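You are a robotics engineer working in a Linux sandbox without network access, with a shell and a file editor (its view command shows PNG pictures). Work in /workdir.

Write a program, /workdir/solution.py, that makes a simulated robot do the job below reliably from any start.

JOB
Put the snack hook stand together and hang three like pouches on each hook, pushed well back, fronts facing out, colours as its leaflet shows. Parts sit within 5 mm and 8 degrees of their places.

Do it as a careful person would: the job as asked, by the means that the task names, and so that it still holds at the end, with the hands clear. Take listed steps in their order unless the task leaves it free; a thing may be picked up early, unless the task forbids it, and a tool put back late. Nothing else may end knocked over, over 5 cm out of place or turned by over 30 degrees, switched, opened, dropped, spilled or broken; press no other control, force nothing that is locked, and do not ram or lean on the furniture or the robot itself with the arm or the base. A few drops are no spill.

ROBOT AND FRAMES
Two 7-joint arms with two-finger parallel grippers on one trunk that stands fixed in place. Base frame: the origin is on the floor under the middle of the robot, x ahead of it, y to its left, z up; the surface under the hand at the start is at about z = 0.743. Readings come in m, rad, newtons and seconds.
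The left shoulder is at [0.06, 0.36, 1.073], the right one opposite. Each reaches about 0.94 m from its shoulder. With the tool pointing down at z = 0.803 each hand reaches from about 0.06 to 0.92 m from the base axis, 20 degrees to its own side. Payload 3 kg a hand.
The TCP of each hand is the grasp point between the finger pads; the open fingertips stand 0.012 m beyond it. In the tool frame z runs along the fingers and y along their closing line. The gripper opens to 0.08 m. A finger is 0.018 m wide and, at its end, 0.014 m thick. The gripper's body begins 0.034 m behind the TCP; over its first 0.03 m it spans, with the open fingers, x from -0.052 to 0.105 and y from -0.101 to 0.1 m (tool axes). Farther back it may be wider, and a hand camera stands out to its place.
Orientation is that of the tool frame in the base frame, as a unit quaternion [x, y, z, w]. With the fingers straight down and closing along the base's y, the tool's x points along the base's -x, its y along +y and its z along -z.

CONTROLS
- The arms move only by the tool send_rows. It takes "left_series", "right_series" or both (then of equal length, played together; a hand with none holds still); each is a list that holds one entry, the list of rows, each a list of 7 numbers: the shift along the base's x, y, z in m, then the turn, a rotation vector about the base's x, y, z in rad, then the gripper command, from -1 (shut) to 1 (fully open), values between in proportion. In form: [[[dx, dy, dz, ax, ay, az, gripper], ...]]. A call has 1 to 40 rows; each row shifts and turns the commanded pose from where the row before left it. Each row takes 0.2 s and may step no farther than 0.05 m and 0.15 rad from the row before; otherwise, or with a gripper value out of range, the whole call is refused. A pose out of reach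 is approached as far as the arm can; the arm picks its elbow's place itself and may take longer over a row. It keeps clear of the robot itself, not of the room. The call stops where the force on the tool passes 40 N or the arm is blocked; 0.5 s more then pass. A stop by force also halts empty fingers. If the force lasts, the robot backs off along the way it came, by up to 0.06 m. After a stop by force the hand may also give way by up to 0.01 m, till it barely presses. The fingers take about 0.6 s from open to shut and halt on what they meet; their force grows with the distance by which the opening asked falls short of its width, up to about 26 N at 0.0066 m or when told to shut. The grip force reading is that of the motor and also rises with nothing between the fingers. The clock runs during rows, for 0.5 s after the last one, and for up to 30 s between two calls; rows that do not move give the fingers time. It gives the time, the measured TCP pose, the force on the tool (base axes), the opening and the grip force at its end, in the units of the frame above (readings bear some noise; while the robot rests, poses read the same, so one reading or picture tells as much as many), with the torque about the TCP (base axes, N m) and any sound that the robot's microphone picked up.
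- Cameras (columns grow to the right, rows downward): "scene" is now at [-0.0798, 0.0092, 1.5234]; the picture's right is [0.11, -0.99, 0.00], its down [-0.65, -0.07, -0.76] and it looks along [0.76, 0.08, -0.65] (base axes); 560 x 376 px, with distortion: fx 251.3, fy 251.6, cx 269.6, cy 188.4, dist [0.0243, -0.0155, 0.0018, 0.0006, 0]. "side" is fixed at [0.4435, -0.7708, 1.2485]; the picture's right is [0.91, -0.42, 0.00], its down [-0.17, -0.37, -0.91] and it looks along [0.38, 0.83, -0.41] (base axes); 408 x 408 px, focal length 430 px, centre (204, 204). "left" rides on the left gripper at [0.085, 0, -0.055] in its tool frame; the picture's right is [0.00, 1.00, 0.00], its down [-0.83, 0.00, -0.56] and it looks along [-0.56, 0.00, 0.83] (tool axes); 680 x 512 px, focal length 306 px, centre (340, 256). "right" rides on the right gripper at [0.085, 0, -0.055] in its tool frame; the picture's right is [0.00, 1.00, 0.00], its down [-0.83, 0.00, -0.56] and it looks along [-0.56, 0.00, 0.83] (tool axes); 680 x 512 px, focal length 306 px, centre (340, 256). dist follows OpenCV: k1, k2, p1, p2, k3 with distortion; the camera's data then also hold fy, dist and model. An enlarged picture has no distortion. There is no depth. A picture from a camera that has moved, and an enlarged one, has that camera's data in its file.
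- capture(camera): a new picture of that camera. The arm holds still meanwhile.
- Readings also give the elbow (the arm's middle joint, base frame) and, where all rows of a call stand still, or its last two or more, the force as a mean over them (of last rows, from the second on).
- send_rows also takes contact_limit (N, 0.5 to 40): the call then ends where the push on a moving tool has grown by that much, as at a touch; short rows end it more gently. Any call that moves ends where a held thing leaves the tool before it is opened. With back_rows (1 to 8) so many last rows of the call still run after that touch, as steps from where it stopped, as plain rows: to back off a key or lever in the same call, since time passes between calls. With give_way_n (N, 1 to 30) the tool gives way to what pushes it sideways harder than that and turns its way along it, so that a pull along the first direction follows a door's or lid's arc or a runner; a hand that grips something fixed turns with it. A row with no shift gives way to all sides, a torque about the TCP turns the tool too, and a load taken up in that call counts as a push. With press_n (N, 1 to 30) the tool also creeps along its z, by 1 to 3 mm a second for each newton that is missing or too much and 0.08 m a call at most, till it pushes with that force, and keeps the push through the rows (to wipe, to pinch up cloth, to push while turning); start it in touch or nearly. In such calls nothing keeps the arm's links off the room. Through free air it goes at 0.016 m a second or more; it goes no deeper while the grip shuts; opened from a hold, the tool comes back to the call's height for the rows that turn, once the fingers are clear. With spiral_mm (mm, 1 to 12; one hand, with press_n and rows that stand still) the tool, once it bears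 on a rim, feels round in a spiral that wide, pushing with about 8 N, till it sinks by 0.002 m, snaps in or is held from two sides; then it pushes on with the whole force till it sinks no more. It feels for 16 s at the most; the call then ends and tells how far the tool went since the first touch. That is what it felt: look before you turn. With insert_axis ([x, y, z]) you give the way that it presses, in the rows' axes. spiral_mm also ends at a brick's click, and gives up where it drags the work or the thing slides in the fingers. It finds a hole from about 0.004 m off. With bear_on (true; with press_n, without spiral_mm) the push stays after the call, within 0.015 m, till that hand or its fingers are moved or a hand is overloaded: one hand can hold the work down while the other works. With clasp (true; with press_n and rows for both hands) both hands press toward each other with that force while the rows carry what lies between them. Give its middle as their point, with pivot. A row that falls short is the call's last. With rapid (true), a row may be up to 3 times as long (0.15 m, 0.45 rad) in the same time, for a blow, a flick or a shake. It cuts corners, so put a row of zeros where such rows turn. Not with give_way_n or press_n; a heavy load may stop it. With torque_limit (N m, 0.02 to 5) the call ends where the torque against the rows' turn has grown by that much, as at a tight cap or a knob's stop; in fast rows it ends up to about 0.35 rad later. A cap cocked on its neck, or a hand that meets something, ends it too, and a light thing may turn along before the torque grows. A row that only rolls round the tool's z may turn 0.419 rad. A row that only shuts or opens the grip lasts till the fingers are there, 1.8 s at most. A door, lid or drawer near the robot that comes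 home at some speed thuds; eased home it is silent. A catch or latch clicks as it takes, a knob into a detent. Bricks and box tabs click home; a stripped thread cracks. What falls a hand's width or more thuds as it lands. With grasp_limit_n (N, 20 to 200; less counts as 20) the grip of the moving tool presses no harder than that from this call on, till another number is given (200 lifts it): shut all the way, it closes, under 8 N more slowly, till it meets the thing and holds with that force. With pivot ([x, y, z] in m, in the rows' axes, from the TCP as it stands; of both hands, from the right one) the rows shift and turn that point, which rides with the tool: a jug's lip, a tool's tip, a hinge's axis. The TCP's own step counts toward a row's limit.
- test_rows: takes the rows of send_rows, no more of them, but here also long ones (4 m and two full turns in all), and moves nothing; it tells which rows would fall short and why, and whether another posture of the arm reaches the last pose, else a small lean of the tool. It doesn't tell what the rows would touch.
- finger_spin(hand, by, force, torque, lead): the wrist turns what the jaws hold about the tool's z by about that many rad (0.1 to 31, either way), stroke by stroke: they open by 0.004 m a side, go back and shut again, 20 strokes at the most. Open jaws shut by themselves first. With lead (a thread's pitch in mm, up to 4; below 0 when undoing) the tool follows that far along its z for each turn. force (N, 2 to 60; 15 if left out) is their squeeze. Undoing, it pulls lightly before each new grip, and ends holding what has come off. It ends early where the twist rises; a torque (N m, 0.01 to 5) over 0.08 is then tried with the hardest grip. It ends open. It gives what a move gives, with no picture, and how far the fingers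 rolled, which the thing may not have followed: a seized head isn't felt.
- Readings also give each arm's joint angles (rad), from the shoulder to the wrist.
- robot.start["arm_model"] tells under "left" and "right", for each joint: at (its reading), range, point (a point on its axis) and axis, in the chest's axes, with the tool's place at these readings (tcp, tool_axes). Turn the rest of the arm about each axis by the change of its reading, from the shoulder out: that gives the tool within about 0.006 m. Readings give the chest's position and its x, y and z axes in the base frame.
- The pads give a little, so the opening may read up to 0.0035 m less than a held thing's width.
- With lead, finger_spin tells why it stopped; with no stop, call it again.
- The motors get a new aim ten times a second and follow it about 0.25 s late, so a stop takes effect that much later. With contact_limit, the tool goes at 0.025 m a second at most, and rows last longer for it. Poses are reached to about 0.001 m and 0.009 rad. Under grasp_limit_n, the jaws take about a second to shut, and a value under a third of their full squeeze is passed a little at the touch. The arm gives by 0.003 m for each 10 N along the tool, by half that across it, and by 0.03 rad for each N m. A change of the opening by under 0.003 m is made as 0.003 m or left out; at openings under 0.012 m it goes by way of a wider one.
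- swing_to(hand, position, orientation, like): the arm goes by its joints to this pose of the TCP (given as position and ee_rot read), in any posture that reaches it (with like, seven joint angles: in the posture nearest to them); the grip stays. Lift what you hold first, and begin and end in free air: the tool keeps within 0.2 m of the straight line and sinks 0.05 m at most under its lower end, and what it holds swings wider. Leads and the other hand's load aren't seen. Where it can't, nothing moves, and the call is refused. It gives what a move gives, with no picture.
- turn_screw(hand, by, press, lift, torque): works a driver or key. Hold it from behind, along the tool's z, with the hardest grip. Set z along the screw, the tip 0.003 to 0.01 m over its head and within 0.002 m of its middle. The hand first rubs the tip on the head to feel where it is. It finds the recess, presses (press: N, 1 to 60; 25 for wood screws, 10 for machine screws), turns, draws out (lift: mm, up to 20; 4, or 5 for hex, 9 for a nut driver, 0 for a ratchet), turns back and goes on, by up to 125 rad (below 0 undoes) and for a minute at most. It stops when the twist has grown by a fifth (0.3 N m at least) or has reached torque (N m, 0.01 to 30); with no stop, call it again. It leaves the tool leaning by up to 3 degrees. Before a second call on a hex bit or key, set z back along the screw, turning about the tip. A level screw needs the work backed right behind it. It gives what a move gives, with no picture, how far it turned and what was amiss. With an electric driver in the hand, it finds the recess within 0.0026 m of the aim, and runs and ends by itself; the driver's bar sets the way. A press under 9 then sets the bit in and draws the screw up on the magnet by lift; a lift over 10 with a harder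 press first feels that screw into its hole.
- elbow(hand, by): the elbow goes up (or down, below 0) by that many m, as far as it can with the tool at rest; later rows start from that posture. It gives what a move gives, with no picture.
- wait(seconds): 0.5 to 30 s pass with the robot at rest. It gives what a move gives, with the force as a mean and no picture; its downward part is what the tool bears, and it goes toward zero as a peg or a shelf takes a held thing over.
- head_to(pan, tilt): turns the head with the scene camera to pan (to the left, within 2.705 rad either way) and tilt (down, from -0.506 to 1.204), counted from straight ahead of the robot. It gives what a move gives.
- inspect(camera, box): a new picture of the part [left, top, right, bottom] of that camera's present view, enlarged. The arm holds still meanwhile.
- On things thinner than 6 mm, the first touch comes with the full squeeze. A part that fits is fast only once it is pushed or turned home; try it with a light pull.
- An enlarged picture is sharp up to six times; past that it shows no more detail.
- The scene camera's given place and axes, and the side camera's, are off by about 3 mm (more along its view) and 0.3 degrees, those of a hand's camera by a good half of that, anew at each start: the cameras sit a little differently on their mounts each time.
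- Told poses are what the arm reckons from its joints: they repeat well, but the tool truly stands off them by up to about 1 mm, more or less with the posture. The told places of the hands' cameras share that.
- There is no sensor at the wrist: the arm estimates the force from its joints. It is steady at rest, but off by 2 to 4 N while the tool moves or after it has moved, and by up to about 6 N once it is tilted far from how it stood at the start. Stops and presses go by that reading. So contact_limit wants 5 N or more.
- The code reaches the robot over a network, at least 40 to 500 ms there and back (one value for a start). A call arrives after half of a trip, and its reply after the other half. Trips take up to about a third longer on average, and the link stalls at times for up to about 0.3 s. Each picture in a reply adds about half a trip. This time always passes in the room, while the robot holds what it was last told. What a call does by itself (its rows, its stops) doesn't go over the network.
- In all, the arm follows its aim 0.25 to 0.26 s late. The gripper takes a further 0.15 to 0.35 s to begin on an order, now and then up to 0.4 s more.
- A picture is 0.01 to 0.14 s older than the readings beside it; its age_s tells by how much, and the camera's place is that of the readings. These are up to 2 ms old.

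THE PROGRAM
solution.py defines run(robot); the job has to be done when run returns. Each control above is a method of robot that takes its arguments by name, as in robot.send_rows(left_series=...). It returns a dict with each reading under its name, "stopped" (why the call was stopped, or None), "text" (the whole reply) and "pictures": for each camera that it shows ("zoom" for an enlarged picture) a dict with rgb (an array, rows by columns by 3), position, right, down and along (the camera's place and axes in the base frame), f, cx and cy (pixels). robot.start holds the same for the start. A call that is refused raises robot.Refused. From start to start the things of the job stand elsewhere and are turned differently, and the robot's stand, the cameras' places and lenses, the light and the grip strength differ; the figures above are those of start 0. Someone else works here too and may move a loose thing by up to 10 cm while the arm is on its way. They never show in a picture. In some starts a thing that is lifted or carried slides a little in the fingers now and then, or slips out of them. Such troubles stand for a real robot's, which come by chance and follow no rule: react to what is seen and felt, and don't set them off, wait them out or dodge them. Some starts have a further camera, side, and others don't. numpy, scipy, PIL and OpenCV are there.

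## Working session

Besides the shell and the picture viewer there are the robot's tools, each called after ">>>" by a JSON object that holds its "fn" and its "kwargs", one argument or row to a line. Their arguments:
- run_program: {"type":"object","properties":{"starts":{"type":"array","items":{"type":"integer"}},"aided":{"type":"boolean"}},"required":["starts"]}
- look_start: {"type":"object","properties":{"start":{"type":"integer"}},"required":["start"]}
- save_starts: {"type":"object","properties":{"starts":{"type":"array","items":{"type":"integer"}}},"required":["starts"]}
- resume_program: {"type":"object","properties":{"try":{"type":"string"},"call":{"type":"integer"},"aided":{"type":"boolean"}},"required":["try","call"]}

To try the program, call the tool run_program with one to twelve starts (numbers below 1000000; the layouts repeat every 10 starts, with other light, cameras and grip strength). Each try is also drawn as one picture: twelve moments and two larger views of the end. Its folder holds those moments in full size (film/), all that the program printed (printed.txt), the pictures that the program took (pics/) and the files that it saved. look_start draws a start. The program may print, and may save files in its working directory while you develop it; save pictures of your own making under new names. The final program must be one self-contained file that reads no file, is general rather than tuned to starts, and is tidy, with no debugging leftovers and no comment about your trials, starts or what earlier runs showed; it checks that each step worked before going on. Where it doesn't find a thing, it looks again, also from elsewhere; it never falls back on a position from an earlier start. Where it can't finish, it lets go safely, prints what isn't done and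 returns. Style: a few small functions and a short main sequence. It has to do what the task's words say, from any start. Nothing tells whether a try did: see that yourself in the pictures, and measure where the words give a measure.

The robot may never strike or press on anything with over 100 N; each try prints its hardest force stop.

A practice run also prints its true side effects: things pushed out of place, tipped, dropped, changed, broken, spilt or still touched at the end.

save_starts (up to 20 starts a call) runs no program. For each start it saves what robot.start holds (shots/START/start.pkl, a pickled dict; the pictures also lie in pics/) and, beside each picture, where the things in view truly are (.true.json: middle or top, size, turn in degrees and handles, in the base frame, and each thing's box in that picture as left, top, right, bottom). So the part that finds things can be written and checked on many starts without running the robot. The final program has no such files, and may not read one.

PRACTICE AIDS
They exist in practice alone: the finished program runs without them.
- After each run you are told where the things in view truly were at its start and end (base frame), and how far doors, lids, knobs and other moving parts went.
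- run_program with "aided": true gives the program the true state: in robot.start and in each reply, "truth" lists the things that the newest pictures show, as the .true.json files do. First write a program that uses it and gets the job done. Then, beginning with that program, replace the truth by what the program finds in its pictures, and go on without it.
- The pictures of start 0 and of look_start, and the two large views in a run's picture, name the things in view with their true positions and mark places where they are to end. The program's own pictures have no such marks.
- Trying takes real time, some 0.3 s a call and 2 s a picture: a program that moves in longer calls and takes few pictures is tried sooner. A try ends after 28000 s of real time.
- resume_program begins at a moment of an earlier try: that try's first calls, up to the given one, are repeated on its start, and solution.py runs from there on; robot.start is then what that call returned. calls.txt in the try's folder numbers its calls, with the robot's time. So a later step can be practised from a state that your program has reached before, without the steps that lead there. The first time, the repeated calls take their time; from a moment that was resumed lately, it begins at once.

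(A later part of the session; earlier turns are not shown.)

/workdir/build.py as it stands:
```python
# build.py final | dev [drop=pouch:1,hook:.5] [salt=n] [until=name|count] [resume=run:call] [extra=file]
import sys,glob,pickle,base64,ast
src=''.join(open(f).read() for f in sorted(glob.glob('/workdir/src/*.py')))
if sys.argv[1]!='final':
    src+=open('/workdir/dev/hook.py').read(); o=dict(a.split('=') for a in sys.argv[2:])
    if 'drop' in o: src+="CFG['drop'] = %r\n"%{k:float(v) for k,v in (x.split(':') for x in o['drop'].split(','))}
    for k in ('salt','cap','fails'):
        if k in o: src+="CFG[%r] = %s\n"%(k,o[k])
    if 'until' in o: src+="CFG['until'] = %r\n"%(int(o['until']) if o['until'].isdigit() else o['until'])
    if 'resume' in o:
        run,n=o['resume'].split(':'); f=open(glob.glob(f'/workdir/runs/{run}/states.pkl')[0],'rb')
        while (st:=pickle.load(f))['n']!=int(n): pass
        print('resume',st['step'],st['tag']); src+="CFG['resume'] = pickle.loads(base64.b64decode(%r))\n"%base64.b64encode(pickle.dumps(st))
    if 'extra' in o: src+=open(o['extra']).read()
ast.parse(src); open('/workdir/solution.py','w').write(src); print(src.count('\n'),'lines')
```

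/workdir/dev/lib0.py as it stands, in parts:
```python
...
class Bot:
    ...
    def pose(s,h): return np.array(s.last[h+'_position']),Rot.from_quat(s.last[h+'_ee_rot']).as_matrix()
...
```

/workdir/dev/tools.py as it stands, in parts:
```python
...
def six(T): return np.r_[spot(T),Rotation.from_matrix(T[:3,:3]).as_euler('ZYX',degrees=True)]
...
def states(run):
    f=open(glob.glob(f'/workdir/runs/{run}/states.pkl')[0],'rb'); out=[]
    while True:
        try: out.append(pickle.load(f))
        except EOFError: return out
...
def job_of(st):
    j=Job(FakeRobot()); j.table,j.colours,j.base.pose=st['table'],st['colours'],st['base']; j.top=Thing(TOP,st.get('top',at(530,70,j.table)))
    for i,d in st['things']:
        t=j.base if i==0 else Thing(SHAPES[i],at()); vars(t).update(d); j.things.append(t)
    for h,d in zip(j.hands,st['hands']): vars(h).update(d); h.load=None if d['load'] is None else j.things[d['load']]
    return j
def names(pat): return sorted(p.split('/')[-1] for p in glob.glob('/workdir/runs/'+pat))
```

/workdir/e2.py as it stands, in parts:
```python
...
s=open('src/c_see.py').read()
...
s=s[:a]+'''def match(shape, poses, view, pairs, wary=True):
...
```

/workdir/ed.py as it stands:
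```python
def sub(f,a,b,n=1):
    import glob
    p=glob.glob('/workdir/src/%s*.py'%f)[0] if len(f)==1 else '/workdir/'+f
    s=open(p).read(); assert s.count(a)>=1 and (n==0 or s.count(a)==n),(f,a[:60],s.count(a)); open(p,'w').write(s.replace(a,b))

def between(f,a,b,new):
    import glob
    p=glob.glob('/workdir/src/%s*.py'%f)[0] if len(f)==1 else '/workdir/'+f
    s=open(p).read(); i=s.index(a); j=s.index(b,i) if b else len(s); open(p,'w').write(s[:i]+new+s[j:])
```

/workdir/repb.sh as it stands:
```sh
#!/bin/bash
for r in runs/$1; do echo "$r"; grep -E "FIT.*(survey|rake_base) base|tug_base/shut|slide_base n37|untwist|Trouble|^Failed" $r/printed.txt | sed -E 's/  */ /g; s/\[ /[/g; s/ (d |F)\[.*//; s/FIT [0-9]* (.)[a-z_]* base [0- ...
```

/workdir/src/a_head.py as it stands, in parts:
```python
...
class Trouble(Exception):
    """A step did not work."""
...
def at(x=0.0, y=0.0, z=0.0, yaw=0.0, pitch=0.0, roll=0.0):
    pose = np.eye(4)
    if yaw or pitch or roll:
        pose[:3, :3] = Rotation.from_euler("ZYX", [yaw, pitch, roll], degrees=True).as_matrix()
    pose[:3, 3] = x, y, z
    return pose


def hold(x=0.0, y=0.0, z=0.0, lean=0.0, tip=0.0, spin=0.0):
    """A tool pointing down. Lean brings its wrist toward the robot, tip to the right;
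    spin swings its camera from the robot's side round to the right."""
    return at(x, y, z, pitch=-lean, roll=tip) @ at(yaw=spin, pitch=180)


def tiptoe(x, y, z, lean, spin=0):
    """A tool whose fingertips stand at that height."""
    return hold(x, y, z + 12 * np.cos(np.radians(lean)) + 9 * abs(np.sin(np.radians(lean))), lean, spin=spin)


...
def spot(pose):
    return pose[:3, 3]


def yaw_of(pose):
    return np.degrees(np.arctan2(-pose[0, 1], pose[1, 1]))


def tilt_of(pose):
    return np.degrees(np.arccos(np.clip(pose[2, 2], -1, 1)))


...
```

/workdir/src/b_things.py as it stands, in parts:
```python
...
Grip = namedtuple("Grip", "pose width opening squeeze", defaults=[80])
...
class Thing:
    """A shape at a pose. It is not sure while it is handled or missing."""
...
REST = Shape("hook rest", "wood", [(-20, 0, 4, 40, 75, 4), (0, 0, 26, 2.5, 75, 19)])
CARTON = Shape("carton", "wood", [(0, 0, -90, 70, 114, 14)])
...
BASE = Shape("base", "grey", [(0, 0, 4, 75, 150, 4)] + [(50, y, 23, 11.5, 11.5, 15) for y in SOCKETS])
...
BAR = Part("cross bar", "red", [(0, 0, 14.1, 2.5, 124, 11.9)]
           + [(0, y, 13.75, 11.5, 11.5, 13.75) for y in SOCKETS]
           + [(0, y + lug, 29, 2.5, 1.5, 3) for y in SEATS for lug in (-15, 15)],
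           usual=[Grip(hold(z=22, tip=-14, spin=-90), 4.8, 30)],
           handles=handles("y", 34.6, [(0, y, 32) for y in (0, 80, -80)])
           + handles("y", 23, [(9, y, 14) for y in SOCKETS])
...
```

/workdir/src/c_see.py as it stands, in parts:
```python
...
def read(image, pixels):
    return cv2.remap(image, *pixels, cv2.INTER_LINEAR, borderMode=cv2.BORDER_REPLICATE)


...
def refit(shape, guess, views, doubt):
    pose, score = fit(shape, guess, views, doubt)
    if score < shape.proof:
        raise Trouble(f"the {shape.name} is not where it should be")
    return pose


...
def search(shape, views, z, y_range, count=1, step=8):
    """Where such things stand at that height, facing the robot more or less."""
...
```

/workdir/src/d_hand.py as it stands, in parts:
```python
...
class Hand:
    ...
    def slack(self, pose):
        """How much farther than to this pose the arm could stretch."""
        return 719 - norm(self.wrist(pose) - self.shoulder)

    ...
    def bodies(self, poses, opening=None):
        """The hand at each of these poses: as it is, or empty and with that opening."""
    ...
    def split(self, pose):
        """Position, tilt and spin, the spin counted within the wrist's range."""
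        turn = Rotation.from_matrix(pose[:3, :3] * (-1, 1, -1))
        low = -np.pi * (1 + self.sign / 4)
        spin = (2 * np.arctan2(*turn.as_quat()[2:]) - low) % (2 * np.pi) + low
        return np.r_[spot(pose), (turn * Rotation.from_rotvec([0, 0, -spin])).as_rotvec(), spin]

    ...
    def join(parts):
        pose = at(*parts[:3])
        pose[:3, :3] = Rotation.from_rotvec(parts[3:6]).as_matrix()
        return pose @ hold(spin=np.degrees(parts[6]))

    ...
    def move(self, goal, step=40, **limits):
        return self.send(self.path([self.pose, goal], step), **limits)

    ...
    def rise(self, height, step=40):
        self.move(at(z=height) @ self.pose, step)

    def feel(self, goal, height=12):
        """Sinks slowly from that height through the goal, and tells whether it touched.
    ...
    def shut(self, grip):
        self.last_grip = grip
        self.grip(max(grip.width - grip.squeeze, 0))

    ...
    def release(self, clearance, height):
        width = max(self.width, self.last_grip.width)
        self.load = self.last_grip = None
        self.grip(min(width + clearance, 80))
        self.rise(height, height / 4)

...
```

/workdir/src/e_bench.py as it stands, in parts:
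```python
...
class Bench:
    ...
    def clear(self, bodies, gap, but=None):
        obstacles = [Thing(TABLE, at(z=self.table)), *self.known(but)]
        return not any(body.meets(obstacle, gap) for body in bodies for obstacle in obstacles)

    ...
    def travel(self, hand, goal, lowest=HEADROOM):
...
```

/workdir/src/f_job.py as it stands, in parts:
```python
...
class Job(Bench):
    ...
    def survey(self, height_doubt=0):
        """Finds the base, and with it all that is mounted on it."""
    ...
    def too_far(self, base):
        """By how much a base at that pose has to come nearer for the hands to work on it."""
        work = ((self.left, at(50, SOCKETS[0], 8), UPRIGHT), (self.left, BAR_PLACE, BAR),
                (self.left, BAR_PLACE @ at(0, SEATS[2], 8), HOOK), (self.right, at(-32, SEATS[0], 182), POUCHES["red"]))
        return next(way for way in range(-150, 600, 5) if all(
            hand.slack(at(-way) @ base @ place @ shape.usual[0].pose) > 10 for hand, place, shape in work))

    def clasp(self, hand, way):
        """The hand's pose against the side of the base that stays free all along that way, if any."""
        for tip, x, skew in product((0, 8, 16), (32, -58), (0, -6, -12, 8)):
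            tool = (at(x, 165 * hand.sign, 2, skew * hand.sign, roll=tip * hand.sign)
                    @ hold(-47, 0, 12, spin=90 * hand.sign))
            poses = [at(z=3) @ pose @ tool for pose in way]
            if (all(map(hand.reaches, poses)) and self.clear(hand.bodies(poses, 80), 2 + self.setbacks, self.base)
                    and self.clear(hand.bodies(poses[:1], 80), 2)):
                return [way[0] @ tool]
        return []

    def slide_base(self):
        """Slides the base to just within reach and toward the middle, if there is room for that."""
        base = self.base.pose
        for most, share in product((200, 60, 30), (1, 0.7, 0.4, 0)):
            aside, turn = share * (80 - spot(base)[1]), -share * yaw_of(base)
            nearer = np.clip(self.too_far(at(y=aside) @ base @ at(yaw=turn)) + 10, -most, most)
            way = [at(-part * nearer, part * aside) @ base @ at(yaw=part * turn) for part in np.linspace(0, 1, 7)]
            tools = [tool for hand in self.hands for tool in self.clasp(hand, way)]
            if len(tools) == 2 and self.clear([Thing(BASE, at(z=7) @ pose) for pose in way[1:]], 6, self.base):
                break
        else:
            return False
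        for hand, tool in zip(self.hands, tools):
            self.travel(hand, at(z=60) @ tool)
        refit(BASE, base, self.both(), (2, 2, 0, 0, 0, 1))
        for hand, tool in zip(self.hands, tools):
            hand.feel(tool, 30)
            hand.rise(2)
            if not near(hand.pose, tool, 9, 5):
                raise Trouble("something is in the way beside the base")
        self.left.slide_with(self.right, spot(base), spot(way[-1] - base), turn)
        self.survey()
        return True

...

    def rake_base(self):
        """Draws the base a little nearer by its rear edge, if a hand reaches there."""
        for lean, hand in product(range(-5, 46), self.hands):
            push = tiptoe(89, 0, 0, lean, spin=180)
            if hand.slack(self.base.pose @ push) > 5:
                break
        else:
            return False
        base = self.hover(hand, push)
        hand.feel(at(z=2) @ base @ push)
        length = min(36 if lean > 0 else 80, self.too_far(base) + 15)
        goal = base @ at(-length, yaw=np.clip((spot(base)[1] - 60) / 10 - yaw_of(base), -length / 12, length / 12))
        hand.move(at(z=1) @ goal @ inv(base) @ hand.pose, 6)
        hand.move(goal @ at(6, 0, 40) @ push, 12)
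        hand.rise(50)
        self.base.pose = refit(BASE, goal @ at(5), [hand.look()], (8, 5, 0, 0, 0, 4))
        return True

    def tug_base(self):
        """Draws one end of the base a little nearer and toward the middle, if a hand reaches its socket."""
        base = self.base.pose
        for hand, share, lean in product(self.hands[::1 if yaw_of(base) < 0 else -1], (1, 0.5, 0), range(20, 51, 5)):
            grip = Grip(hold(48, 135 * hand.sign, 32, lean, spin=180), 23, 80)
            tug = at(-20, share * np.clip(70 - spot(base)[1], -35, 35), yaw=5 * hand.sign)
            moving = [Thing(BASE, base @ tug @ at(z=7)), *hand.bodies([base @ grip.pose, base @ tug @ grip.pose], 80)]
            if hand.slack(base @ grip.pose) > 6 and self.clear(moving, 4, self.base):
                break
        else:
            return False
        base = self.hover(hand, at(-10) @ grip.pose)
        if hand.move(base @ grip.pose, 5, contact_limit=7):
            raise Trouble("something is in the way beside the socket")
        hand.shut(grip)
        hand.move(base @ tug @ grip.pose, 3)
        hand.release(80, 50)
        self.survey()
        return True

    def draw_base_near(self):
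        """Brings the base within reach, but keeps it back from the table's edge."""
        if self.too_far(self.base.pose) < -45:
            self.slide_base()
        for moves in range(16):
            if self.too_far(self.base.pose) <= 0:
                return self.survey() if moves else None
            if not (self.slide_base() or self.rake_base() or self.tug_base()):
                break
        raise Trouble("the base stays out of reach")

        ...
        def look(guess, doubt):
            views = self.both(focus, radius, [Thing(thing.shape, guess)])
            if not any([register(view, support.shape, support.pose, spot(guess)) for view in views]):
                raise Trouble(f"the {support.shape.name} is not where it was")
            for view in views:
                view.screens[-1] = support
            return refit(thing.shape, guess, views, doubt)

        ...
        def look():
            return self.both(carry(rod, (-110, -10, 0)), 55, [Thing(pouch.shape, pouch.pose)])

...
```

```bash
cd /workdir && ./repb.sh '038_start10[34]' | cut -c1-400; cat > t50.py <<'E'
exec(open('/workdir/dev/tools.py').read())
from multiprocessing import Pool
S=[[s for s in states(r) if s['step'].startswith('drawing')][0] for r in names('038*')]
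B=[(741,129,-1),(783,34,-3),(719,16,1),(815,141,8),(808,138,0),(751,128,6),(772,27,-2),(713,61,17),(793,-21,8),(781,2,-8)]
def one(k):
    rng=np.random.default_rng(k); j=job_of(S[k%10]); x,y,w=B[k%10]
    for _ in range(99):
        a=rng.uniform(0,6.283); d=rng.uniform(60,100)*(k>=10); j.base.pose=at(x+d*np.cos(a),y+d*np.sin(a),j.table,w+rng.uniform(-8,8)*(k>=10))
        if j.clear([Thing(BASE,at(z=7)@j.base.pose)],3,j.base): break
    log=[six(j.base.pose)[[0,1,3]].round().astype(int).tolist()]; hit=[0]
    j.travel=lambda *a:None; j.survey=lambda *a:None; j.both=lambda *a:[]
    def note(t):
        log.append(t); hit[0]+=not j.clear([Thing(BASE,at(z=7)@j.base.pose)],-8,j.base)
    def hover(hand,pose):
        j._lean=180-tilt_of(pose); j._b=j.base.pose; hand.pose=j.base.pose@pose; return j.base.pose
    j.hover=hover
    def rf(shape,guess,views,doubt):
        if doubt[0]==8:
            e=six(inv(j._b)@guess); f=max(0,1-0.45*max(j._lean,0)/-e[0]); j.base.pose=j._b@at(e[0]*f,e[1]*f,yaw=e[3]*f); note('r'); return j.base.pose
        return guess
    globals()['refit']=rf
    for h in j.hands:
        h.feel=lambda goal,height=12,h=h: setattr(h,'pose',goal); h.rise=h.look=lambda *a:None
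        h.move=lambda goal,*a,h=h,**k: setattr(h,'pose',goal); h.shut=lambda g,h=h: setattr(h,'last_grip',g)
        def rel(*a,h=h):
            e=six(inv(j._b)@h.pose@inv(h.last_grip.pose)); j.base.pose=j._b@at(e[0]*.75,e[1]*.85,yaw=e[3]*1.2); note('t'+h.side[0])
        h.release=rel
    def sl(right,middle,shift,turn): j.base.pose=at(*shift)@j.base.pose@at(yaw=turn); note('s')
    j.left.slide_with=sl
    ok=False
    for j.setbacks in range(2):
        try: j.draw_base_near(); ok=True; break
        except Trouble: pass
    return k,ok,hit[0],log[0],''.join(log[1:]),six(j.base.pose)[[0,1,3]].round().astype(int).tolist()
R=Pool(8).map(one,range(int(sys.argv[1])))
bad=[r for r in R if not r[1] or r[2] or r[5][0]<660]
print(len(R),'fail',sum(not r[1] for r in R),'hit',sum(r[2]>0 for r in R),'near',sum(r[5][0]<660 for r in R))
for r in bad[:int(sys.argv[2])]: print(*r)
E
nproc; time python t50.py 210 22
```

```text
runs/038_start103
s(814 140 7) s(814 141 7) r(814 139 8) r(792 137 8) r(791 139 7) r(778 137 7) r(778 135 8) r(763 134 8) r(762 134 8) r(737 131 8) r(737 130 8) r(713 129 6) s(713 129 6)  #259 untwist left  #425 untwist left T: the green pouch is not where it should be s(712 129 6)  #595 untwist right 
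runs/038_start104
s(806 137 -0) s(807 137 -0) r(807 138 0) r(798 139 1) r(798 138 2) r(789 139 3) r(789 138 3) r(780 139 4) r(779 138 4) r(768 138 6) r(768 137 6) r(754 137 7) r(729 134 8) r(728 134 8) r(711 132 8) s(712 130 7) T: the cross bar slipped out of the fingers s(712 130 7) T: the grasp missed the cross bar s(712 130 7) T: the red pouch slipped out of the fingers s(712 130 7)  #523 untwist right  #632 unt
2
210 fail 40 hit 5 near 16
11 False 0 [848, 46, 4] tltl [816, 59, 16]
13 False 0 [877, 70, 13]  [877, 70, 13]
14 False 0 [863, 72, 1]  [863, 72, 1]
19 False 0 [848, 29, -5]  [848, 29, -5]
29 False 0 [857, 27, -8]  [857, 27, -8]
34 False 0 [903, 140, -4]  [903, 140, -4]
41 False 0 [870, 8, -9]  [870, 8, -9]
42 True 0 [648, 39, 8]  [648, 39, 8]
44 True 7 [873, 125, 6] tltltltltltlrrrrrrr [622, -55, 23]
47 True 0 [625, 30, 19]  [625, 30, 19]
52 True 0 [657, -39, 1]  [657, -39, 1]
53 False 0 [886, 82, 8]  [886, 82, 8]
57 True 0 [681, -11, 22] r [656, -22, 20]
58 False 0 [866, -45, 4]  [866, -45, 4]
61 False 0 [881, 33, -8]  [881, 33, -8]
62 True 0 [649, -41, 5]  [649, -41, 5]
64 False 0 [884, 110, -7]  [884, 110, -7]
66 False 0 [850, -13, -9]  [850, -13, -9]
74 False 0 [872, 88, 3] tltltltl [813, 64, 27]
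82 False 0 [813, 15, -4] tl [799, 30, 2]
84 False 0 [860, 92, 4] tltl [831, 69, 16]
88 False 0 [827, 43, 3] tl [812, 42, 9]
real	0m58.692s
user	1m55.196s
sys	0m0.122s
```

```bash
cd /workdir && cat > dev/x_drag.py <<'E'
def _drag(self):
    hand=self.right
    for n,lean in ((16,20),(22,20),(28,20),(26,40)):
        tool=self.base.pose@tiptoe(-50,0,8,lean,spin=180*(lean>25))
        self.travel(hand,at(z=30)@tool,0); hand.feel(tool)
        r=hand.note(hand.robot.send_rows(right_series=[[[0]*6+[1]]*8+[[-.002,0,0,0,0,0,1]]*10],press_n=n,insert_axis=[0,0,-1]))
        print('GO',n,r['text'][:400].replace('\n',' | '))
        hand.rise(30); self.survey()
Job.draw_base_near=_drag
E
python build.py dev resume=040_start111:83 "until=drawing the base within reach" cap=500 extra=dev/x_drag.py
```

```text
resume drawing the base within reach regroup
1584 lines
```

>>> {"fn": "resume_program", "kwargs": {
  "try": "040_start111",
  "call": 83,
  "aided": true
}}

```text
start 111: the program ran to its end; ended at 209 s after 48 calls; force stops 0; side effects: none; picture: runs/049_start111/film.png
truly, at the start (base frame, m): hook stand base middle [0.783, 0.034, 0.754], turned -93.0 degrees; square upright middle [0.74, 0.528, 0.847], turned -64.0 degrees; square upright middle [0.767, 0.474, 0.847], turned -64.0 degrees; cross bar middle [0.923, 0.383, 0.751], turned -68.0 degrees; display hook middle [0.765, 0.353, 0.768], turned -121.0 degrees; pea snack pouch middle [0.745, -0.285, 0.796], turned -101.0 degrees; pea snack pouch middle [0.785, -0.368, 0.796], turned -101.0 degrees; pea snack pouch middle [0.868, -0.236, 0.796], turned -101.0 degrees; display hook middle [0.739, 0.31, 0.768], turned -121.0 degrees; haw sweet pouch middle [0.731, -0.357, 0.796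], turned -101.0 degrees; haw sweet pouch middle [0.814, -0.225, 0.796], turned -101.0 degrees; haw sweet pouch middle [0.853, -0.307, 0.796], turned -101.0 degrees; display hook middle [0.713, 0.267, 0.768], turned -121.0 degrees; peanut snack pouch middle [0.76, -0.214, 0.796], turned -101.0 degrees; peanut snack pouch middle [0.799, -0.296, 0.796], turned -101.0 degrees; peanut snack pouch middle [0.839, -0.379, 0.796], turned -101.0 degrees
truly, at the end (base frame, m): hook stand base middle [0.849, -0.012, 0.754], turned -90.0 degrees; square upright middle [0.74, 0.528, 0.847], turned -64.0 degrees; square upright middle [0.767, 0.474, 0.847], turned -64.0 degrees; cross bar middle [0.923, 0.383, 0.751], turned -68.0 degrees; display hook middle [0.765, 0.353, 0.768], turned -121.0 degrees; pea snack pouch middle [0.745, -0.285, 0.796], turned -101.0 degrees; pea snack pouch middle [0.785, -0.368, 0.796], turned -101.0 degrees; pea snack pouch middle [0.868, -0.236, 0.796], turned -101.0 degrees; display hook middle [0.739, 0.31, 0.768], turned -121.0 degrees; haw sweet pouch middle [0.731, -0.357, 0.796], turned -101.0 degrees; haw sweet pouch middle [0.814, -0.225, 0.796], turned -101.0 degrees; haw sweet pouch middle [0.853, -0.307, 0.796], turned -101.0 degrees; display hook middle [0.713, 0.267, 0.768], turned -121.0 degrees; peanut snack pouch middle [0.76, -0.214, 0.796], turned -101.0 degrees; peanut snack pouch middle [0.799, -0.296, 0.796], turned -101.0 degrees; peanut snack pouch middle [0.839, -0.379, 0.796], turned -101.0 degrees
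```

```bash
cd /workdir && ./repb.sh '049*' | cut -c1-400; grep -E "^GO|n18 " runs/049*/printed.txt | cut -c1-330 | head
```

```text
runs/049_start111
s(848 -12 -0) s(847 -12 -0) s(848 -11 -0) 
  #91 135s R _run_code/_step/attempt n18 p[783.7 -12.1 757.4] F[ 8.2  0.  16.1] w80.0 J[ 0.6  1.1 -0.2  1.2 -0.   0.5  0.6]  
GO 16 t: 135.3 | left_position: [0.5734, 0.3299, 1.0937] | left_ee_rot: [-0.001, 1.0, -0.002, -0.001] | left_force: [-0.7, 0.4, -0.2] | left_wrist_torque: [-0.02, 0.2, -0.19] | left_grip_width: 0.08 | left_grip_force: 0.0 | left_joint angles: [0.019, -0.113, 0.037, 2.142, 0.009, 1.115, 0.054] | left_elbow: [0.1061, 0.3561, 1.395
  #102 154s R _run_code/_step/attempt n18 p[786.8 -11.7 757.4] F[10.3  0.2 22.1] w80.0 J[ 0.6  1.2 -0.2  1.2 -0.   0.5  0.6]  
GO 22 t: 153.7 | left_position: [0.5735, 0.3299, 1.0938] | left_ee_rot: [-0.001, 1.0, -0.002, -0.001] | left_force: [0.0, -0.1, 1.1] | left_wrist_torque: [0.24, 0.11, 0.14] | left_grip_width: 0.08 | left_grip_force: 0.1 | left_joint angles: [0.019, -0.113, 0.037, 2.142, 0.009, 1.115, 0.052] | left_elbow: [0.1061, 0.3561, 1.3959]
  #113 174s R _run_code/_step/attempt n18 p[787.3 -10.9 757.4] F[14.4 -1.1 28.8] w80.0 J[ 0.6  1.2 -0.2  1.2  0.   0.5  0.5]  
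GO 28 t: 174.4 | left_position: [0.5735, 0.3299, 1.0939] | left_ee_rot: [-0.001, 1.0, -0.002, -0.001] | left_force: [-0.2, -0.1, 0.8] | left_wrist_torque: [0.02, -0.04, -0.15] | left_grip_width: 0.08 | left_grip_force: 0.0 | left_joint angles: [0.019, -0.113, 0.037, 2.142, 0.009, 1.115, 0.052] | left_elbow: [0.1061, 0.3561, 1.39
  #124 196s R _run_code/_step/attempt n18 p[786.  -11.4 757.9] F[14.3  0.7 25.4] w80.0 J[ 0.6  1.1 -0.3  1.3 -0.8  0.1 -1.7]  
GO 26 t: 196.1 | left_position: [0.5734, 0.3303, 1.0939] | left_ee_rot: [-0.001, 1.0, -0.002, -0.001] | left_force: [0.5, 0.5, -0.6] | left_wrist_torque: [0.11, 0.29, -0.13] | left_grip_width: 0.08 | left_grip_force: 0.1 | left_joint angles: [0.019, -0.113, 0.037, 2.142, 0.009, 1.115, 0.052] | left_elbow: [0.1061, 0.3561, 1.3959
```

```bash
cd /workdir && python - <<'E'
import glob,re,numpy as np
B=[(741,129,-1),(783,34,-3),(719,16,1),(815,141,8),(808,138,0),(751,128,6),(772,27,-2),(713,61,17),(793,-21,8),(781,2,-8)]
n=0
for r in sorted(glob.glob('/workdir/runs/0*')):
    try: t=open(r+'/printed.txt').read()
    except: continue
    if '== finding the base' not in t: continue
    n+=1; s=int(r.split('start')[1]); b=np.array(B[s%10]); last=b; moved=False; step=''
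    for l in t.split('\n'):
        if l.startswith('=='): step=l[3:20]
        if re.search('slide|rake|draw|drag',l) and l.startswith('  #'): moved=True
        m=re.search(r'FIT.* base 0\.\d+ at \[([^\]]*)\]',l)
        if m and 'register' not in l:
            v=np.array([float(x) for x in m.group(1).split()])[[0,1,3]]
            if np.hypot(*(v-last)[:2])>25 and not moved: print(r[-13:],step,(v-last).round())
            last=v; moved=False
print(n)
E
sed -i 's/^    return k,ok,hit\[0\]/    if not ok: log.append(" "+" ".join(h.side[0]+":%d:"%h.slack(j.base.pose@hold(48,135*h.sign,32,50,spin=180))+",".join({t.shape.name[:6] for t in j.known(j.base) for b in h.bodies([j.base.pose@at(-20,yaw=5*h.sign)@hold(48,135*h.sign,37,40,spin=180)],80) if b.meets(t,4)}) for h in j.hands))\n&/' t50.py; sed -i 's/hold(48, 135 \* hand.sign, 32, lean/hold(46, 135 * hand.sign, 37, lean/' src/f_job.py; python t50.py 210 60 | grep -v "True 0" | cut -c1-100 | head -36
```

```text
s/030_start53 the right upright [ 34. -42.   5.]
s/030_start55 finding the base  [-94.  -2.  -4.]
s/030_start56 finding the base  [ 79. -40.   0.]
s/034_start80 finding the base  [-90. -13.   2.]
s/035_start81 finding the base  [-91. -26.   6.]
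/040_start110 finding the base  [-55.  -5.  -1.]
/040_start111 finding the base  [ 74. -18.  -1.]
73
210 fail 39 hit 5 near 16
11 False 0 [848, 46, 4] tltl l:105:hook r,hook r:3: [816, 59, 16]
13 False 0 [877, 70, 13]  l:45: r:-47:red po,yellow,green  [877, 70, 13]
14 False 0 [863, 72, 1]  l:27: r:-10:red po,yellow,green  [863, 72, 1]
19 False 0 [848, 29, -5]  l:24:cross ,hook r r:30: [848, 29, -5]
29 False 0 [857, 27, -8]  l:8:cross  r:29: [857, 27, -8]
34 False 0 [903, 140, -4]  l:-12: r:-60:yellow,red po,green  [903, 140, -4]
41 False 0 [870, 8, -9]  l:-10: r:26:yellow,red po [870, 8, -9]
44 True 7 [873, 125, 6] tltltltltltlrrrrrrr [622, -55, 23]
53 False 0 [886, 82, 8]  l:28: r:-47:red po,yellow,green  [886, 82, 8]
61 False 0 [881, 33, -8]  l:-12: r:6:red po [881, 33, -8]
64 False 0 [884, 110, -7]  l:-4: r:-27:red po,yellow,green  [884, 110, -7]
66 False 0 [850, -13, -9]  l:2: r:49:yellow,red po,carton [850, -13, -9]
74 False 0 [872, 88, 3] tltltltl l:123: r:-22:red po,yellow,green  [813, 64, 27]
82 False 0 [813, 15, -4] tl l:85:hook r,hook r:58:yellow [799, 30, 2]
84 False 0 [860, 92, 4] tltl l:89: r:-16:red po,yellow,green  [831, 69, 16]
88 False 0 [827, 43, 3] tl l:89:cross ,hook r r:24:yellow [812, 42, 9]
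98 False 0 [881, -54, 1]  l:-16: r:3:red po,yellow,green  [881, -54, 1]
102 False 0 [816, 13, -4] tl l:80:hook r,hook r:58:yellow [802, 29, 2]
111 False 0 [850, 71, -5] trtr l:32: r:61: [820, 73, -17]
118 False 0 [881, -62, 4]  l:-12: r:-2:red po,yellow,green  [881, -62, 4]
124 True 7 [878, 133, 3] tltltltltltlrrrrrrrr [633, -42, 21]
129 False 0 [852, -55, -3]  l:2: r:45:yellow,carton [852, -55, -3]
131 False 0 [848, -18, -1] tltl l:92:hook r,hook r:21:red po [816, 40, 11]
134 True 6 [887, 122, 1] tltltltltltlrrrrrrr [656, -24, 21]
136 False 0 [816, 72, -8]  l:54:hook r r:52: [816, 72, -8]
141 False 0 [864, 79, -1]  l:27: r:-6: [864, 79, -1]
144 False 0 [895, 105, 0]  l:0: r:-48:green ,red po,yellow [895, 105, 0]
146 False 0 [859, 70, -5] tltr l:49: r:34: [829, 70, -5]
153 False 0 [862, 82, 15]  l:66: r:-42:red po,yellow,green  [862, 82, 15]
156 False 0 [835, 58, 2] tr l:59: r:42: [820, 68, -4]
158 False 0 [882, -39, 10] tltl l:77:cross ,hook r:-19:yellow,red po [840, 13, 22]
159 False 0 [877, 2, -13] trtr l:-25: r:62: [852, 25, -25]
163 False 0 [882, 84, 15] tl l:66: r:-58:red po,yellow,green  [870, 69, 21]
164 False 0 [875, 171, -2] tltltltl l:107: r:-22:red po,yellow,green  [823, 68, 22]
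171 False 0 [855, 88, -2]  l:34: r:0: [855, 88, -2]
```

```bash
cd /workdir && cat > dev/x_drag.py <<'E'
def _drag(self):
    hand=self.left
    for tug,z in ((at(-30,15,yaw=0),37),(at(-30,0,yaw=-5),33),(at(0,0,yaw=-8),30),(at(30,0,yaw=0),33)):
        grip = Grip(hold(48, 135, z, 40, spin=180), 23, 80)
        base = self.hover(hand, at(-10) @ grip.pose)
        hand.move(base @ grip.pose, 5, contact_limit=7)
        hand.shut(grip)
        hand.move(base @ tug @ grip.pose, 3)
        r=hand.robot.wait(seconds=.5); print('GO',r['left_force'],r['left_wrist_torque'],r['left_grip_width'],r['left_grip_force'])
        hand.release(80, 50); self.survey()
Job.draw_base_near=_drag
E
python build.py dev resume=040_start111:83 "until=drawing the base within reach" cap=500 extra=dev/x_drag.py
```

```text
resume drawing the base within reach regroup
1586 lines
```

>>> {"fn": "resume_program", "kwargs": {
  "try": "040_start111",
  "call": 83,
  "aided": true
}}

```text
start 111: the program ran to its end; ended at 237 s after 52 calls; force stops 0; side effects: none; picture: runs/050_start111/film.png
truly, at the start (base frame, m): hook stand base middle [0.783, 0.034, 0.754], turned -93.0 degrees; square upright middle [0.74, 0.528, 0.847], turned -64.0 degrees; square upright middle [0.767, 0.474, 0.847], turned -64.0 degrees; cross bar middle [0.923, 0.383, 0.751], turned -68.0 degrees; display hook middle [0.765, 0.353, 0.768], turned -121.0 degrees; pea snack pouch middle [0.745, -0.285, 0.796], turned -101.0 degrees; pea snack pouch middle [0.785, -0.368, 0.796], turned -101.0 degrees; pea snack pouch middle [0.868, -0.236, 0.796], turned -101.0 degrees; display hook middle [0.739, 0.31, 0.768], turned -121.0 degrees; haw sweet pouch middle [0.731, -0.357, 0.796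], turned -101.0 degrees; haw sweet pouch middle [0.814, -0.225, 0.796], turned -101.0 degrees; haw sweet pouch middle [0.853, -0.307, 0.796], turned -101.0 degrees; display hook middle [0.713, 0.267, 0.768], turned -121.0 degrees; peanut snack pouch middle [0.76, -0.214, 0.796], turned -101.0 degrees; peanut snack pouch middle [0.799, -0.296, 0.796], turned -101.0 degrees; peanut snack pouch middle [0.839, -0.379, 0.796], turned -101.0 degrees
truly, at the end (base frame, m): hook stand base middle [0.849, -0.008, 0.754], turned -91.0 degrees; square upright middle [0.74, 0.528, 0.847], turned -64.0 degrees; square upright middle [0.767, 0.474, 0.847], turned -64.0 degrees; cross bar middle [0.923, 0.383, 0.751], turned -68.0 degrees; display hook middle [0.765, 0.353, 0.768], turned -121.0 degrees; pea snack pouch middle [0.745, -0.285, 0.796], turned -101.0 degrees; pea snack pouch middle [0.785, -0.368, 0.796], turned -101.0 degrees; pea snack pouch middle [0.868, -0.236, 0.796], turned -101.0 degrees; display hook middle [0.739, 0.31, 0.768], turned -121.0 degrees; haw sweet pouch middle [0.731, -0.357, 0.796], turned -101.0 degrees; haw sweet pouch middle [0.814, -0.225, 0.796], turned -101.0 degrees; haw sweet pouch middle [0.853, -0.307, 0.796], turned -101.0 degrees; display hook middle [0.713, 0.267, 0.768], turned -121.0 degrees; peanut snack pouch middle [0.76, -0.214, 0.796], turned -101.0 degrees; peanut snack pouch middle [0.799, -0.296, 0.796], turned -101.0 degrees; peanut snack pouch middle [0.839, -0.379, 0.796], turned -101.0 degrees
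```

```bash
cd /workdir && ./repb.sh '050*' | cut -c1-400; grep -E "^GO" runs/050*/printed.txt | cut -c1-130 | head
```

```text
runs/050_start111
s(848 -12 -0) s(834 -5 5) s(827 -7 6) s(834 -9 3) s(848 -8 -1) 
GO [6.6, -5.0, 1.7] [0.12, -0.04, 0.63] 0.0243 29.1
GO [8.7, 10.3, 1.6] [0.13, -0.03, 0.69] 0.0245 29.4
GO [-5.0, 6.5, 1.5] [-0.4, 0.24, 0.32] 0.0235 28.7
GO [-9.9, 0.3, 1.0] [-0.19, 0.17, -0.98] 0.0238 28.5
```

```bash
cd /workdir && python - <<'E'
from ed import *
between('f','    def clasp(self','        for tip, x','''    def fits(self, base, gap):
        """Whether there is room for the base at that pose."""
        return self.clear([Thing(BASE, at(z=abs(gap) + 1) @ base)], gap, self.base)

    def off_lane(self):
        """How far to the base's left the middle of the free lane between the other things lies."""
        def room(y):
            return sum(self.fits(at(x, y, self.table), gap) for x, gap in product((730, 790), range(0, 30, 5)))

        return max(range(0, 170, 10), key=lambda y: (room(y), -abs(y - 80))) - spot(self.base.pose)[1]

    def clasp(self, hand, way):
        """The hand's pose against the side of the base that stays free all along that way, if any."""
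''')
sub('f','''        base = self.base.pose
        for most, share in product((200, 60, 30), (1, 0.7, 0.4, 0)):
            aside, turn = share * (80 - spot(base)[1]), -share * yaw_of(base)''','''        base, off_lane = self.base.pose, self.off_lane()
        for most, share in product((200, 60, 30), (1, 0.7, 0.4, 0)):
            aside, turn = share * off_lane, -share * yaw_of(base)''')
sub('f','self.clear([Thing(BASE, at(z=7) @ pose) for pose in way[1:]], 6, self.base)','all(self.fits(pose, 6) for pose in way[1:])')
between('f','    def rake_base','    def draw_base_near','''    def rake_base(self):
        """Draws the base a little nearer by its rear edge, if a hand reaches there."""
        base, turn = self.base.pose, -self.off_lane() / 5 - yaw_of(self.base.pose)
        for lean, hand in product(range(-5, 46), self.hands):
            push, length = tiptoe(89, 0, 0, lean, spin=180), min(36 if lean > 0 else 80, self.too_far(base) + 15)
            stroke = at(-length, yaw=np.clip(turn, -length / 12, length / 12))
            if hand.slack(base @ push) > 5 and self.fits(base @ stroke, -8):
                break
        else:
            return False
        base = self.hover(hand, push)
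        hand.feel(at(z=2) @ base @ push)
        hand.move(at(z=1) @ base @ stroke @ inv(base) @ hand.pose, 6)
        hand.move(base @ stroke @ at(6, 0, 40) @ push, 12)
        hand.rise(50)
        self.base.pose = refit(BASE, base @ stroke @ at(5), [hand.look()], (8, 5, 0, 0, 0, 4))
        return True

    def tug_base(self):
        """Draws one end of the base a little nearer and toward the lane, if a hand reaches its socket."""
        base, aside = self.base.pose, np.clip(self.off_lane(), -35, 35)
        shifts = [(-20, aside), (-20, aside / 2), (-20, 0)] + [(0, aside)] * int(abs(aside) > 15)
        for (x, y), hand, lean in product(shifts, self.hands[::1 if yaw_of(base) < 0 else -1], range(20, 51, 5)):
            grip = Grip(hold(47, 135 * hand.sign, 36, lean, spin=180), 23, 80)
            tug = at(yaw=-yaw_of(base)) @ at(x, y, yaw=yaw_of(base) - hand.sign * x / 5)
            if (hand.slack(base @ grip.pose) > 6 and self.fits(base @ tug, -2) and hand.sign * yaw_of(base) < 25
                    and self.clear(hand.bodies([base @ grip.pose, base @ tug @ grip.pose], 80), 3, self.base)):
                break
        else:
            return False
        base = self.hover(hand, at(-10) @ grip.pose)
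        if hand.move(base @ grip.pose, 5, contact_limit=7):
            raise Trouble("something is in the way beside the socket")
        hand.shut(grip)
        hand.move(base @ tug @ grip.pose, 3)
        hand.release(80, 50)
        self.survey()
        return True

''')
E
sed -i 's/e\[0\]\*.75,e\[1\]\*.85,yaw=e\[3\]\*1.2/e[0]*.72,e[1]*.8,yaw=e[3]*1.4/' t50.py; cat >> t50.py <<'E'
print([r[3:] for r in R[:10]]); print([int(job_of(s).off_lane()+s['base'][1,3]+.5) for s in S])
E
python t50.py 210 60 | grep -v "True 0" | cut -c1-600 | head -36
```

```text
210 fail 36 hit 0 near 9
11 False 0 [848, 46, 4] tltl l:94:hook r,hook r:11:red po,green  [819, 31, 15]
13 False 0 [877, 70, 13] tltltlr l:138: r:-57:yellow,red po,green  [821, 140, 29]
21 False 0 [851, 31, 3] tltltl l:112:hook r,hook r:12:red po [808, 30, 19]
31 False 0 [834, -2, 0] tltl l:98:hook r,hook r:33:yellow,red po [806, 29, 11]
34 False 0 [903, 140, -4]  l:-12: r:-60:yellow,red po,green  [903, 140, -4]
41 False 0 [870, 8, -9]  l:-10: r:26:yellow,red po [870, 8, -9]
44 False 0 [873, 125, 6] tltltltlr l:143: r:-31:yellow,red po,green  [803, 114, 27]
53 False 0 [886, 82, 8]  l:28: r:-47:yellow,red po,green  [886, 82, 8]
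61 False 0 [881, 33, -8]  l:-12: r:6:red po [881, 33, -8]
64 False 0 [884, 110, -7]  l:-4: r:-27:yellow,red po,green  [884, 110, -7]
66 False 0 [850, -13, -9]  l:2: r:49:yellow,carton,red po [850, -13, -9]
74 False 0 [872, 88, 3] tltltltlrtlr l:177: r:2:yellow,red po,green  [765, 108, 27]
98 False 0 [881, -54, 1]  l:-16: r:3:yellow,red po,green  [881, -54, 1]
101 False 0 [853, 8, 2] tltltl l:109:hook r,hook r:13:red po [809, 30, 18]
111 False 0 [850, 71, -5] tltltl l:100:hook r,hook r:29:yellow,red po [807, 31, 12]
118 False 0 [881, -62, 4]  l:-12: r:-2:yellow,red po,green  [881, -62, 4]
124 False 0 [878, 133, 3] tltltltlrtl l:156: r:-34:yellow,red po,green  [795, 120, 30]
129 False 0 [852, -55, -3]  l:2: r:45:yellow,carton [852, -55, -3]
131 False 0 [848, -18, -1] tltltl l:109:hook r,hook r:23:red po [804, 29, 16]
134 False 0 [887, 122, 1] tltltltltlr l:145: r:-31:yellow,red po,green  [801, 113, 27]
141 False 0 [864, 79, -1] tltltl l:94:hook r,hook r:9:red po,green  [821, 31, 16]
143 False 0 [787, 224, 6] r l:156: r:2:yellow [761, 221, 8]
144 False 0 [895, 105, 0]  l:0: r:-48:yellow,red po,green  [895, 105, 0]
153 False 0 [862, 82, 15] tltl l:125: r:-61:yellow,red po,green  [831, 138, 26]
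158 False 0 [882, -39, 10]  l:3: r:-19:yellow,red po,green  [882, -39, 10]
159 False 0 [877, 2, -13] trtrtr l:-22: r:87: [834, 9, -30]
163 False 0 [882, 84, 15] tltl l:105: r:-78:yellow,red po,green  [851, 141, 26]
171 False 0 [855, 88, -2] tltltl l:100:hook r,hook r:19:red po [812, 31, 14]
174 False 0 [890, 93, 7] tltltltl l:121: r:-64:yellow,red po,green  [832, 121, 29]
179 False 0 [866, -46, -1]  l:-1: r:24:yellow,red po [866, -46, -1]
181 False 0 [872, 14, -10]  l:-13: r:24:yellow,red po [872, 14, -10]
183 False 0 [875, 74, 13] tltltlr l:141: r:-54:yellow,red po,green  [817, 140, 28]
184 False 0 [891, 147, 6] tltltltl l:119: r:-64:yellow,red po,green  [833, 121, 28]
191 False 0 [873, 18, -9]  l:-12: r:20:yellow,red po [873, 18, -9]
201 False 0 [864, 29, -3] tltltltl l:112:hook r,hook r:13:red po [807, 30, 19]
```

```bash
cd /workdir && python - <<'E'
from ed import *
between('f','        base, turn = self.base.pose, -self.off_lane() / 5','                break\n        else:\n            return False\n        base = self.hover(hand, push)','''        base, turn = self.base.pose, -self.off_lane() / 5 - yaw_of(self.base.pose)
        for lean, hand in product(range(-5, 49), self.hands):
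            push = tiptoe(88, hand.sign * max(lean - 34, 0), 0, lean, spin=180)
            length = min(36 if lean > 0 else 80, self.too_far(base) + 15)
            veer = np.clip(turn, -length / 12, length / 12)
            stroke = at(-length, -2 * veer * (abs(yaw_of(base)) > 12), yaw=veer)
            if hand.slack(base @ push) > 4 and self.fits(base @ stroke, -14):
''')
E
python t50.py 210 60 | grep -v "True 0" | cut -c1-600 | head -36
```

```text
210 fail 26 hit 3 near 9
11 False 0 [848, 46, 4] tltl l:94:hook r,hook r:11:red po,green  [819, 31, 15]
21 False 0 [851, 31, 3] tltltl l:112:hook r,hook r:12:red po [808, 30, 19]
31 False 0 [834, -2, 0] tltl l:98:hook r,hook r:33:red po,yellow [806, 29, 11]
34 False 0 [903, 140, -4]  l:-12: r:-60:red po,yellow,green  [903, 140, -4]
41 False 0 [870, 8, -9]  l:-10: r:26:red po,yellow [870, 8, -9]
53 False 0 [886, 82, 8]  l:28: r:-47:red po,yellow,green  [886, 82, 8]
61 False 0 [881, 33, -8]  l:-12: r:6:red po [881, 33, -8]
64 False 0 [884, 110, -7]  l:-4: r:-27:red po,yellow,green  [884, 110, -7]
66 False 0 [850, -13, -9]  l:2: r:49:carton,red po,yellow [850, -13, -9]
98 False 0 [881, -54, 1]  l:-16: r:3:red po,yellow,green  [881, -54, 1]
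101 False 0 [853, 8, 2] tltltl l:109:hook r,hook r:13:red po [809, 30, 18]
111 False 0 [850, 71, -5] tltltl l:100:hook r,hook r:29:red po,yellow [807, 31, 12]
118 False 0 [881, -62, 4]  l:-12: r:-2:red po,yellow,green  [881, -62, 4]
129 False 0 [852, -55, -3]  l:2: r:45:carton,yellow [852, -55, -3]
141 False 0 [864, 79, -1] tltltl l:94:hook r,hook r:9:red po,green  [821, 31, 16]
143 False 0 [787, 224, 6] r l:156: r:3:yellow [760, 221, 8]
144 False 0 [895, 105, 0]  l:0: r:-48:red po,yellow,green  [895, 105, 0]
153 True 1 [862, 82, 15] tltlrrrrr [726, 116, 16]
158 False 0 [882, -39, 10]  l:3: r:-19:red po,yellow,green  [882, -39, 10]
159 False 0 [877, 2, -13] trtrtr l:-22: r:87: [834, 9, -30]
163 False 0 [882, 84, 15] tltl l:105: r:-78:red po,yellow,green  [851, 141, 26]
171 False 0 [855, 88, -2] tltltl l:100:hook r,hook r:19:red po [812, 31, 14]
174 True 2 [890, 93, 7] tltltltlrrrrrr [732, 95, 19]
179 False 0 [866, -46, -1]  l:-1: r:24:red po,yellow [866, -46, -1]
181 False 0 [872, 14, -10]  l:-13: r:24:red po,yellow [872, 14, -10]
184 True 2 [891, 147, 6] tltltltlrrrrrr [738, 97, 19]
191 False 0 [873, 18, -9]  l:-12: r:20:red po,yellow [873, 18, -9]
201 False 0 [864, 29, -3] tltltltl l:112:hook r,hook r:13:red po [807, 30, 19]
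208 False 0 [877, -46, 3]  l:-5: r:1:red po,yellow,green  [877, -46, 3]
[([741, 129, -1], 's', [741, 90, 0]), ([783, 34, -3], 's', [718, 30, 0]), ([719, 16, 1], '', [719, 16, 1]), ([815, 141, 8], 'rrrrr', [710, 133, -2]), ([808, 138, 0], 'rrrr', [713, 134, 3]), ([751, 128, 6], 's', [736, 94, 2]), ([772, 27, -2], 's', [722, 40, 0]), ([713, 61, 17], '', [713, 61, 17]), ([793, -21, 8], 'tls', [698, -1, 8]), ([781, 2, -8], 's', [706, 10, 0])]
[90, 30, 10, 150, 120, 80, 40, 60, 10, 10]
```

```bash
cd /workdir && cat > t51.py <<'E'
exec(open('/workdir/dev/tools.py').read())
j=job_of([s for s in states('038_start101') if s['step'].startswith('drawing')][0])
print([(t.shape.name,six(t.pose)[[0,1,3]].round()) for t in j.things if t.shape in (REST,CARTON,BAR)])
for b in (at(806,29,j.table,11),at(819,31,j.table,15)):
    print([[round(h.slack(b@tiptoe(88,h.sign*max(l-34,0),0,l,spin=180))) for l in (40,44,48,52)] for h in j.hands], j.fits(b@at(-36),-14), j.fits(b@at(-36),0))
    for l in (20,30,40):
      p=b@hold(76,88,30,l,spin=180); print(l,round(j.left.slack(p)), j.clear(j.left.bodies([p,at(-40)@p],80),3,j.base))
E
python t51.py
```

```text
[('carton', array([ 798., -298.,  -11.])), ('cross bar', array([925., 382.,  22.])), ('hook rest', array([783., 283., -32.]))]
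[[-8, -3, 2, 5], [-37, -33, -31, -30]] True True
20 17 True
30 35 True
40 47 False
[[-18, -13, -8, -4], [-50, -47, -45, -44]] True True
20 12 True
30 29 True
40 41 False
```

```bash
cd /workdir && python - <<'E'
from ed import *
sub('f','tiptoe(88, hand.sign','tiptoe(89 - lean / 10, hand.sign')
sub('f','hand.slack(base @ push) > 4 and','hand.slack(base @ push) > 5 - lean / 15 and')
sub('f','''        base, off_lane = self.base.pose, self.off_lane()
''','''        base = self.base.pose
''')
sub('f','share * off_lane, -share','share * (80 - spot(base)[1]), -share')
E
python t50.py 210 0 | cut -c1-600; python build.py dev
```

```text
210 fail 20 hit 4 near 10
[([741, 129, -1], 's', [741, 80, 0]), ([783, 34, -3], 's', [728, 52, -2]), ([719, 16, 1], '', [719, 16, 1]), ([815, 141, 8], 'rrrsr', [707, 133, 0]), ([808, 138, 0], 'rrrr', [712, 134, 3]), ([751, 128, 6], 's', [736, 94, 2]), ([772, 27, -2], 's', [727, 48, -1]), ([713, 61, 17], '', [713, 61, 17]), ([793, -21, 8], 'tlsrs', [683, -10, 12]), ([781, 2, -8], 's', [716, 33, -5])]
[90, 30, 10, 150, 120, 80, 40, 60, 10, 10]
1586 lines
```

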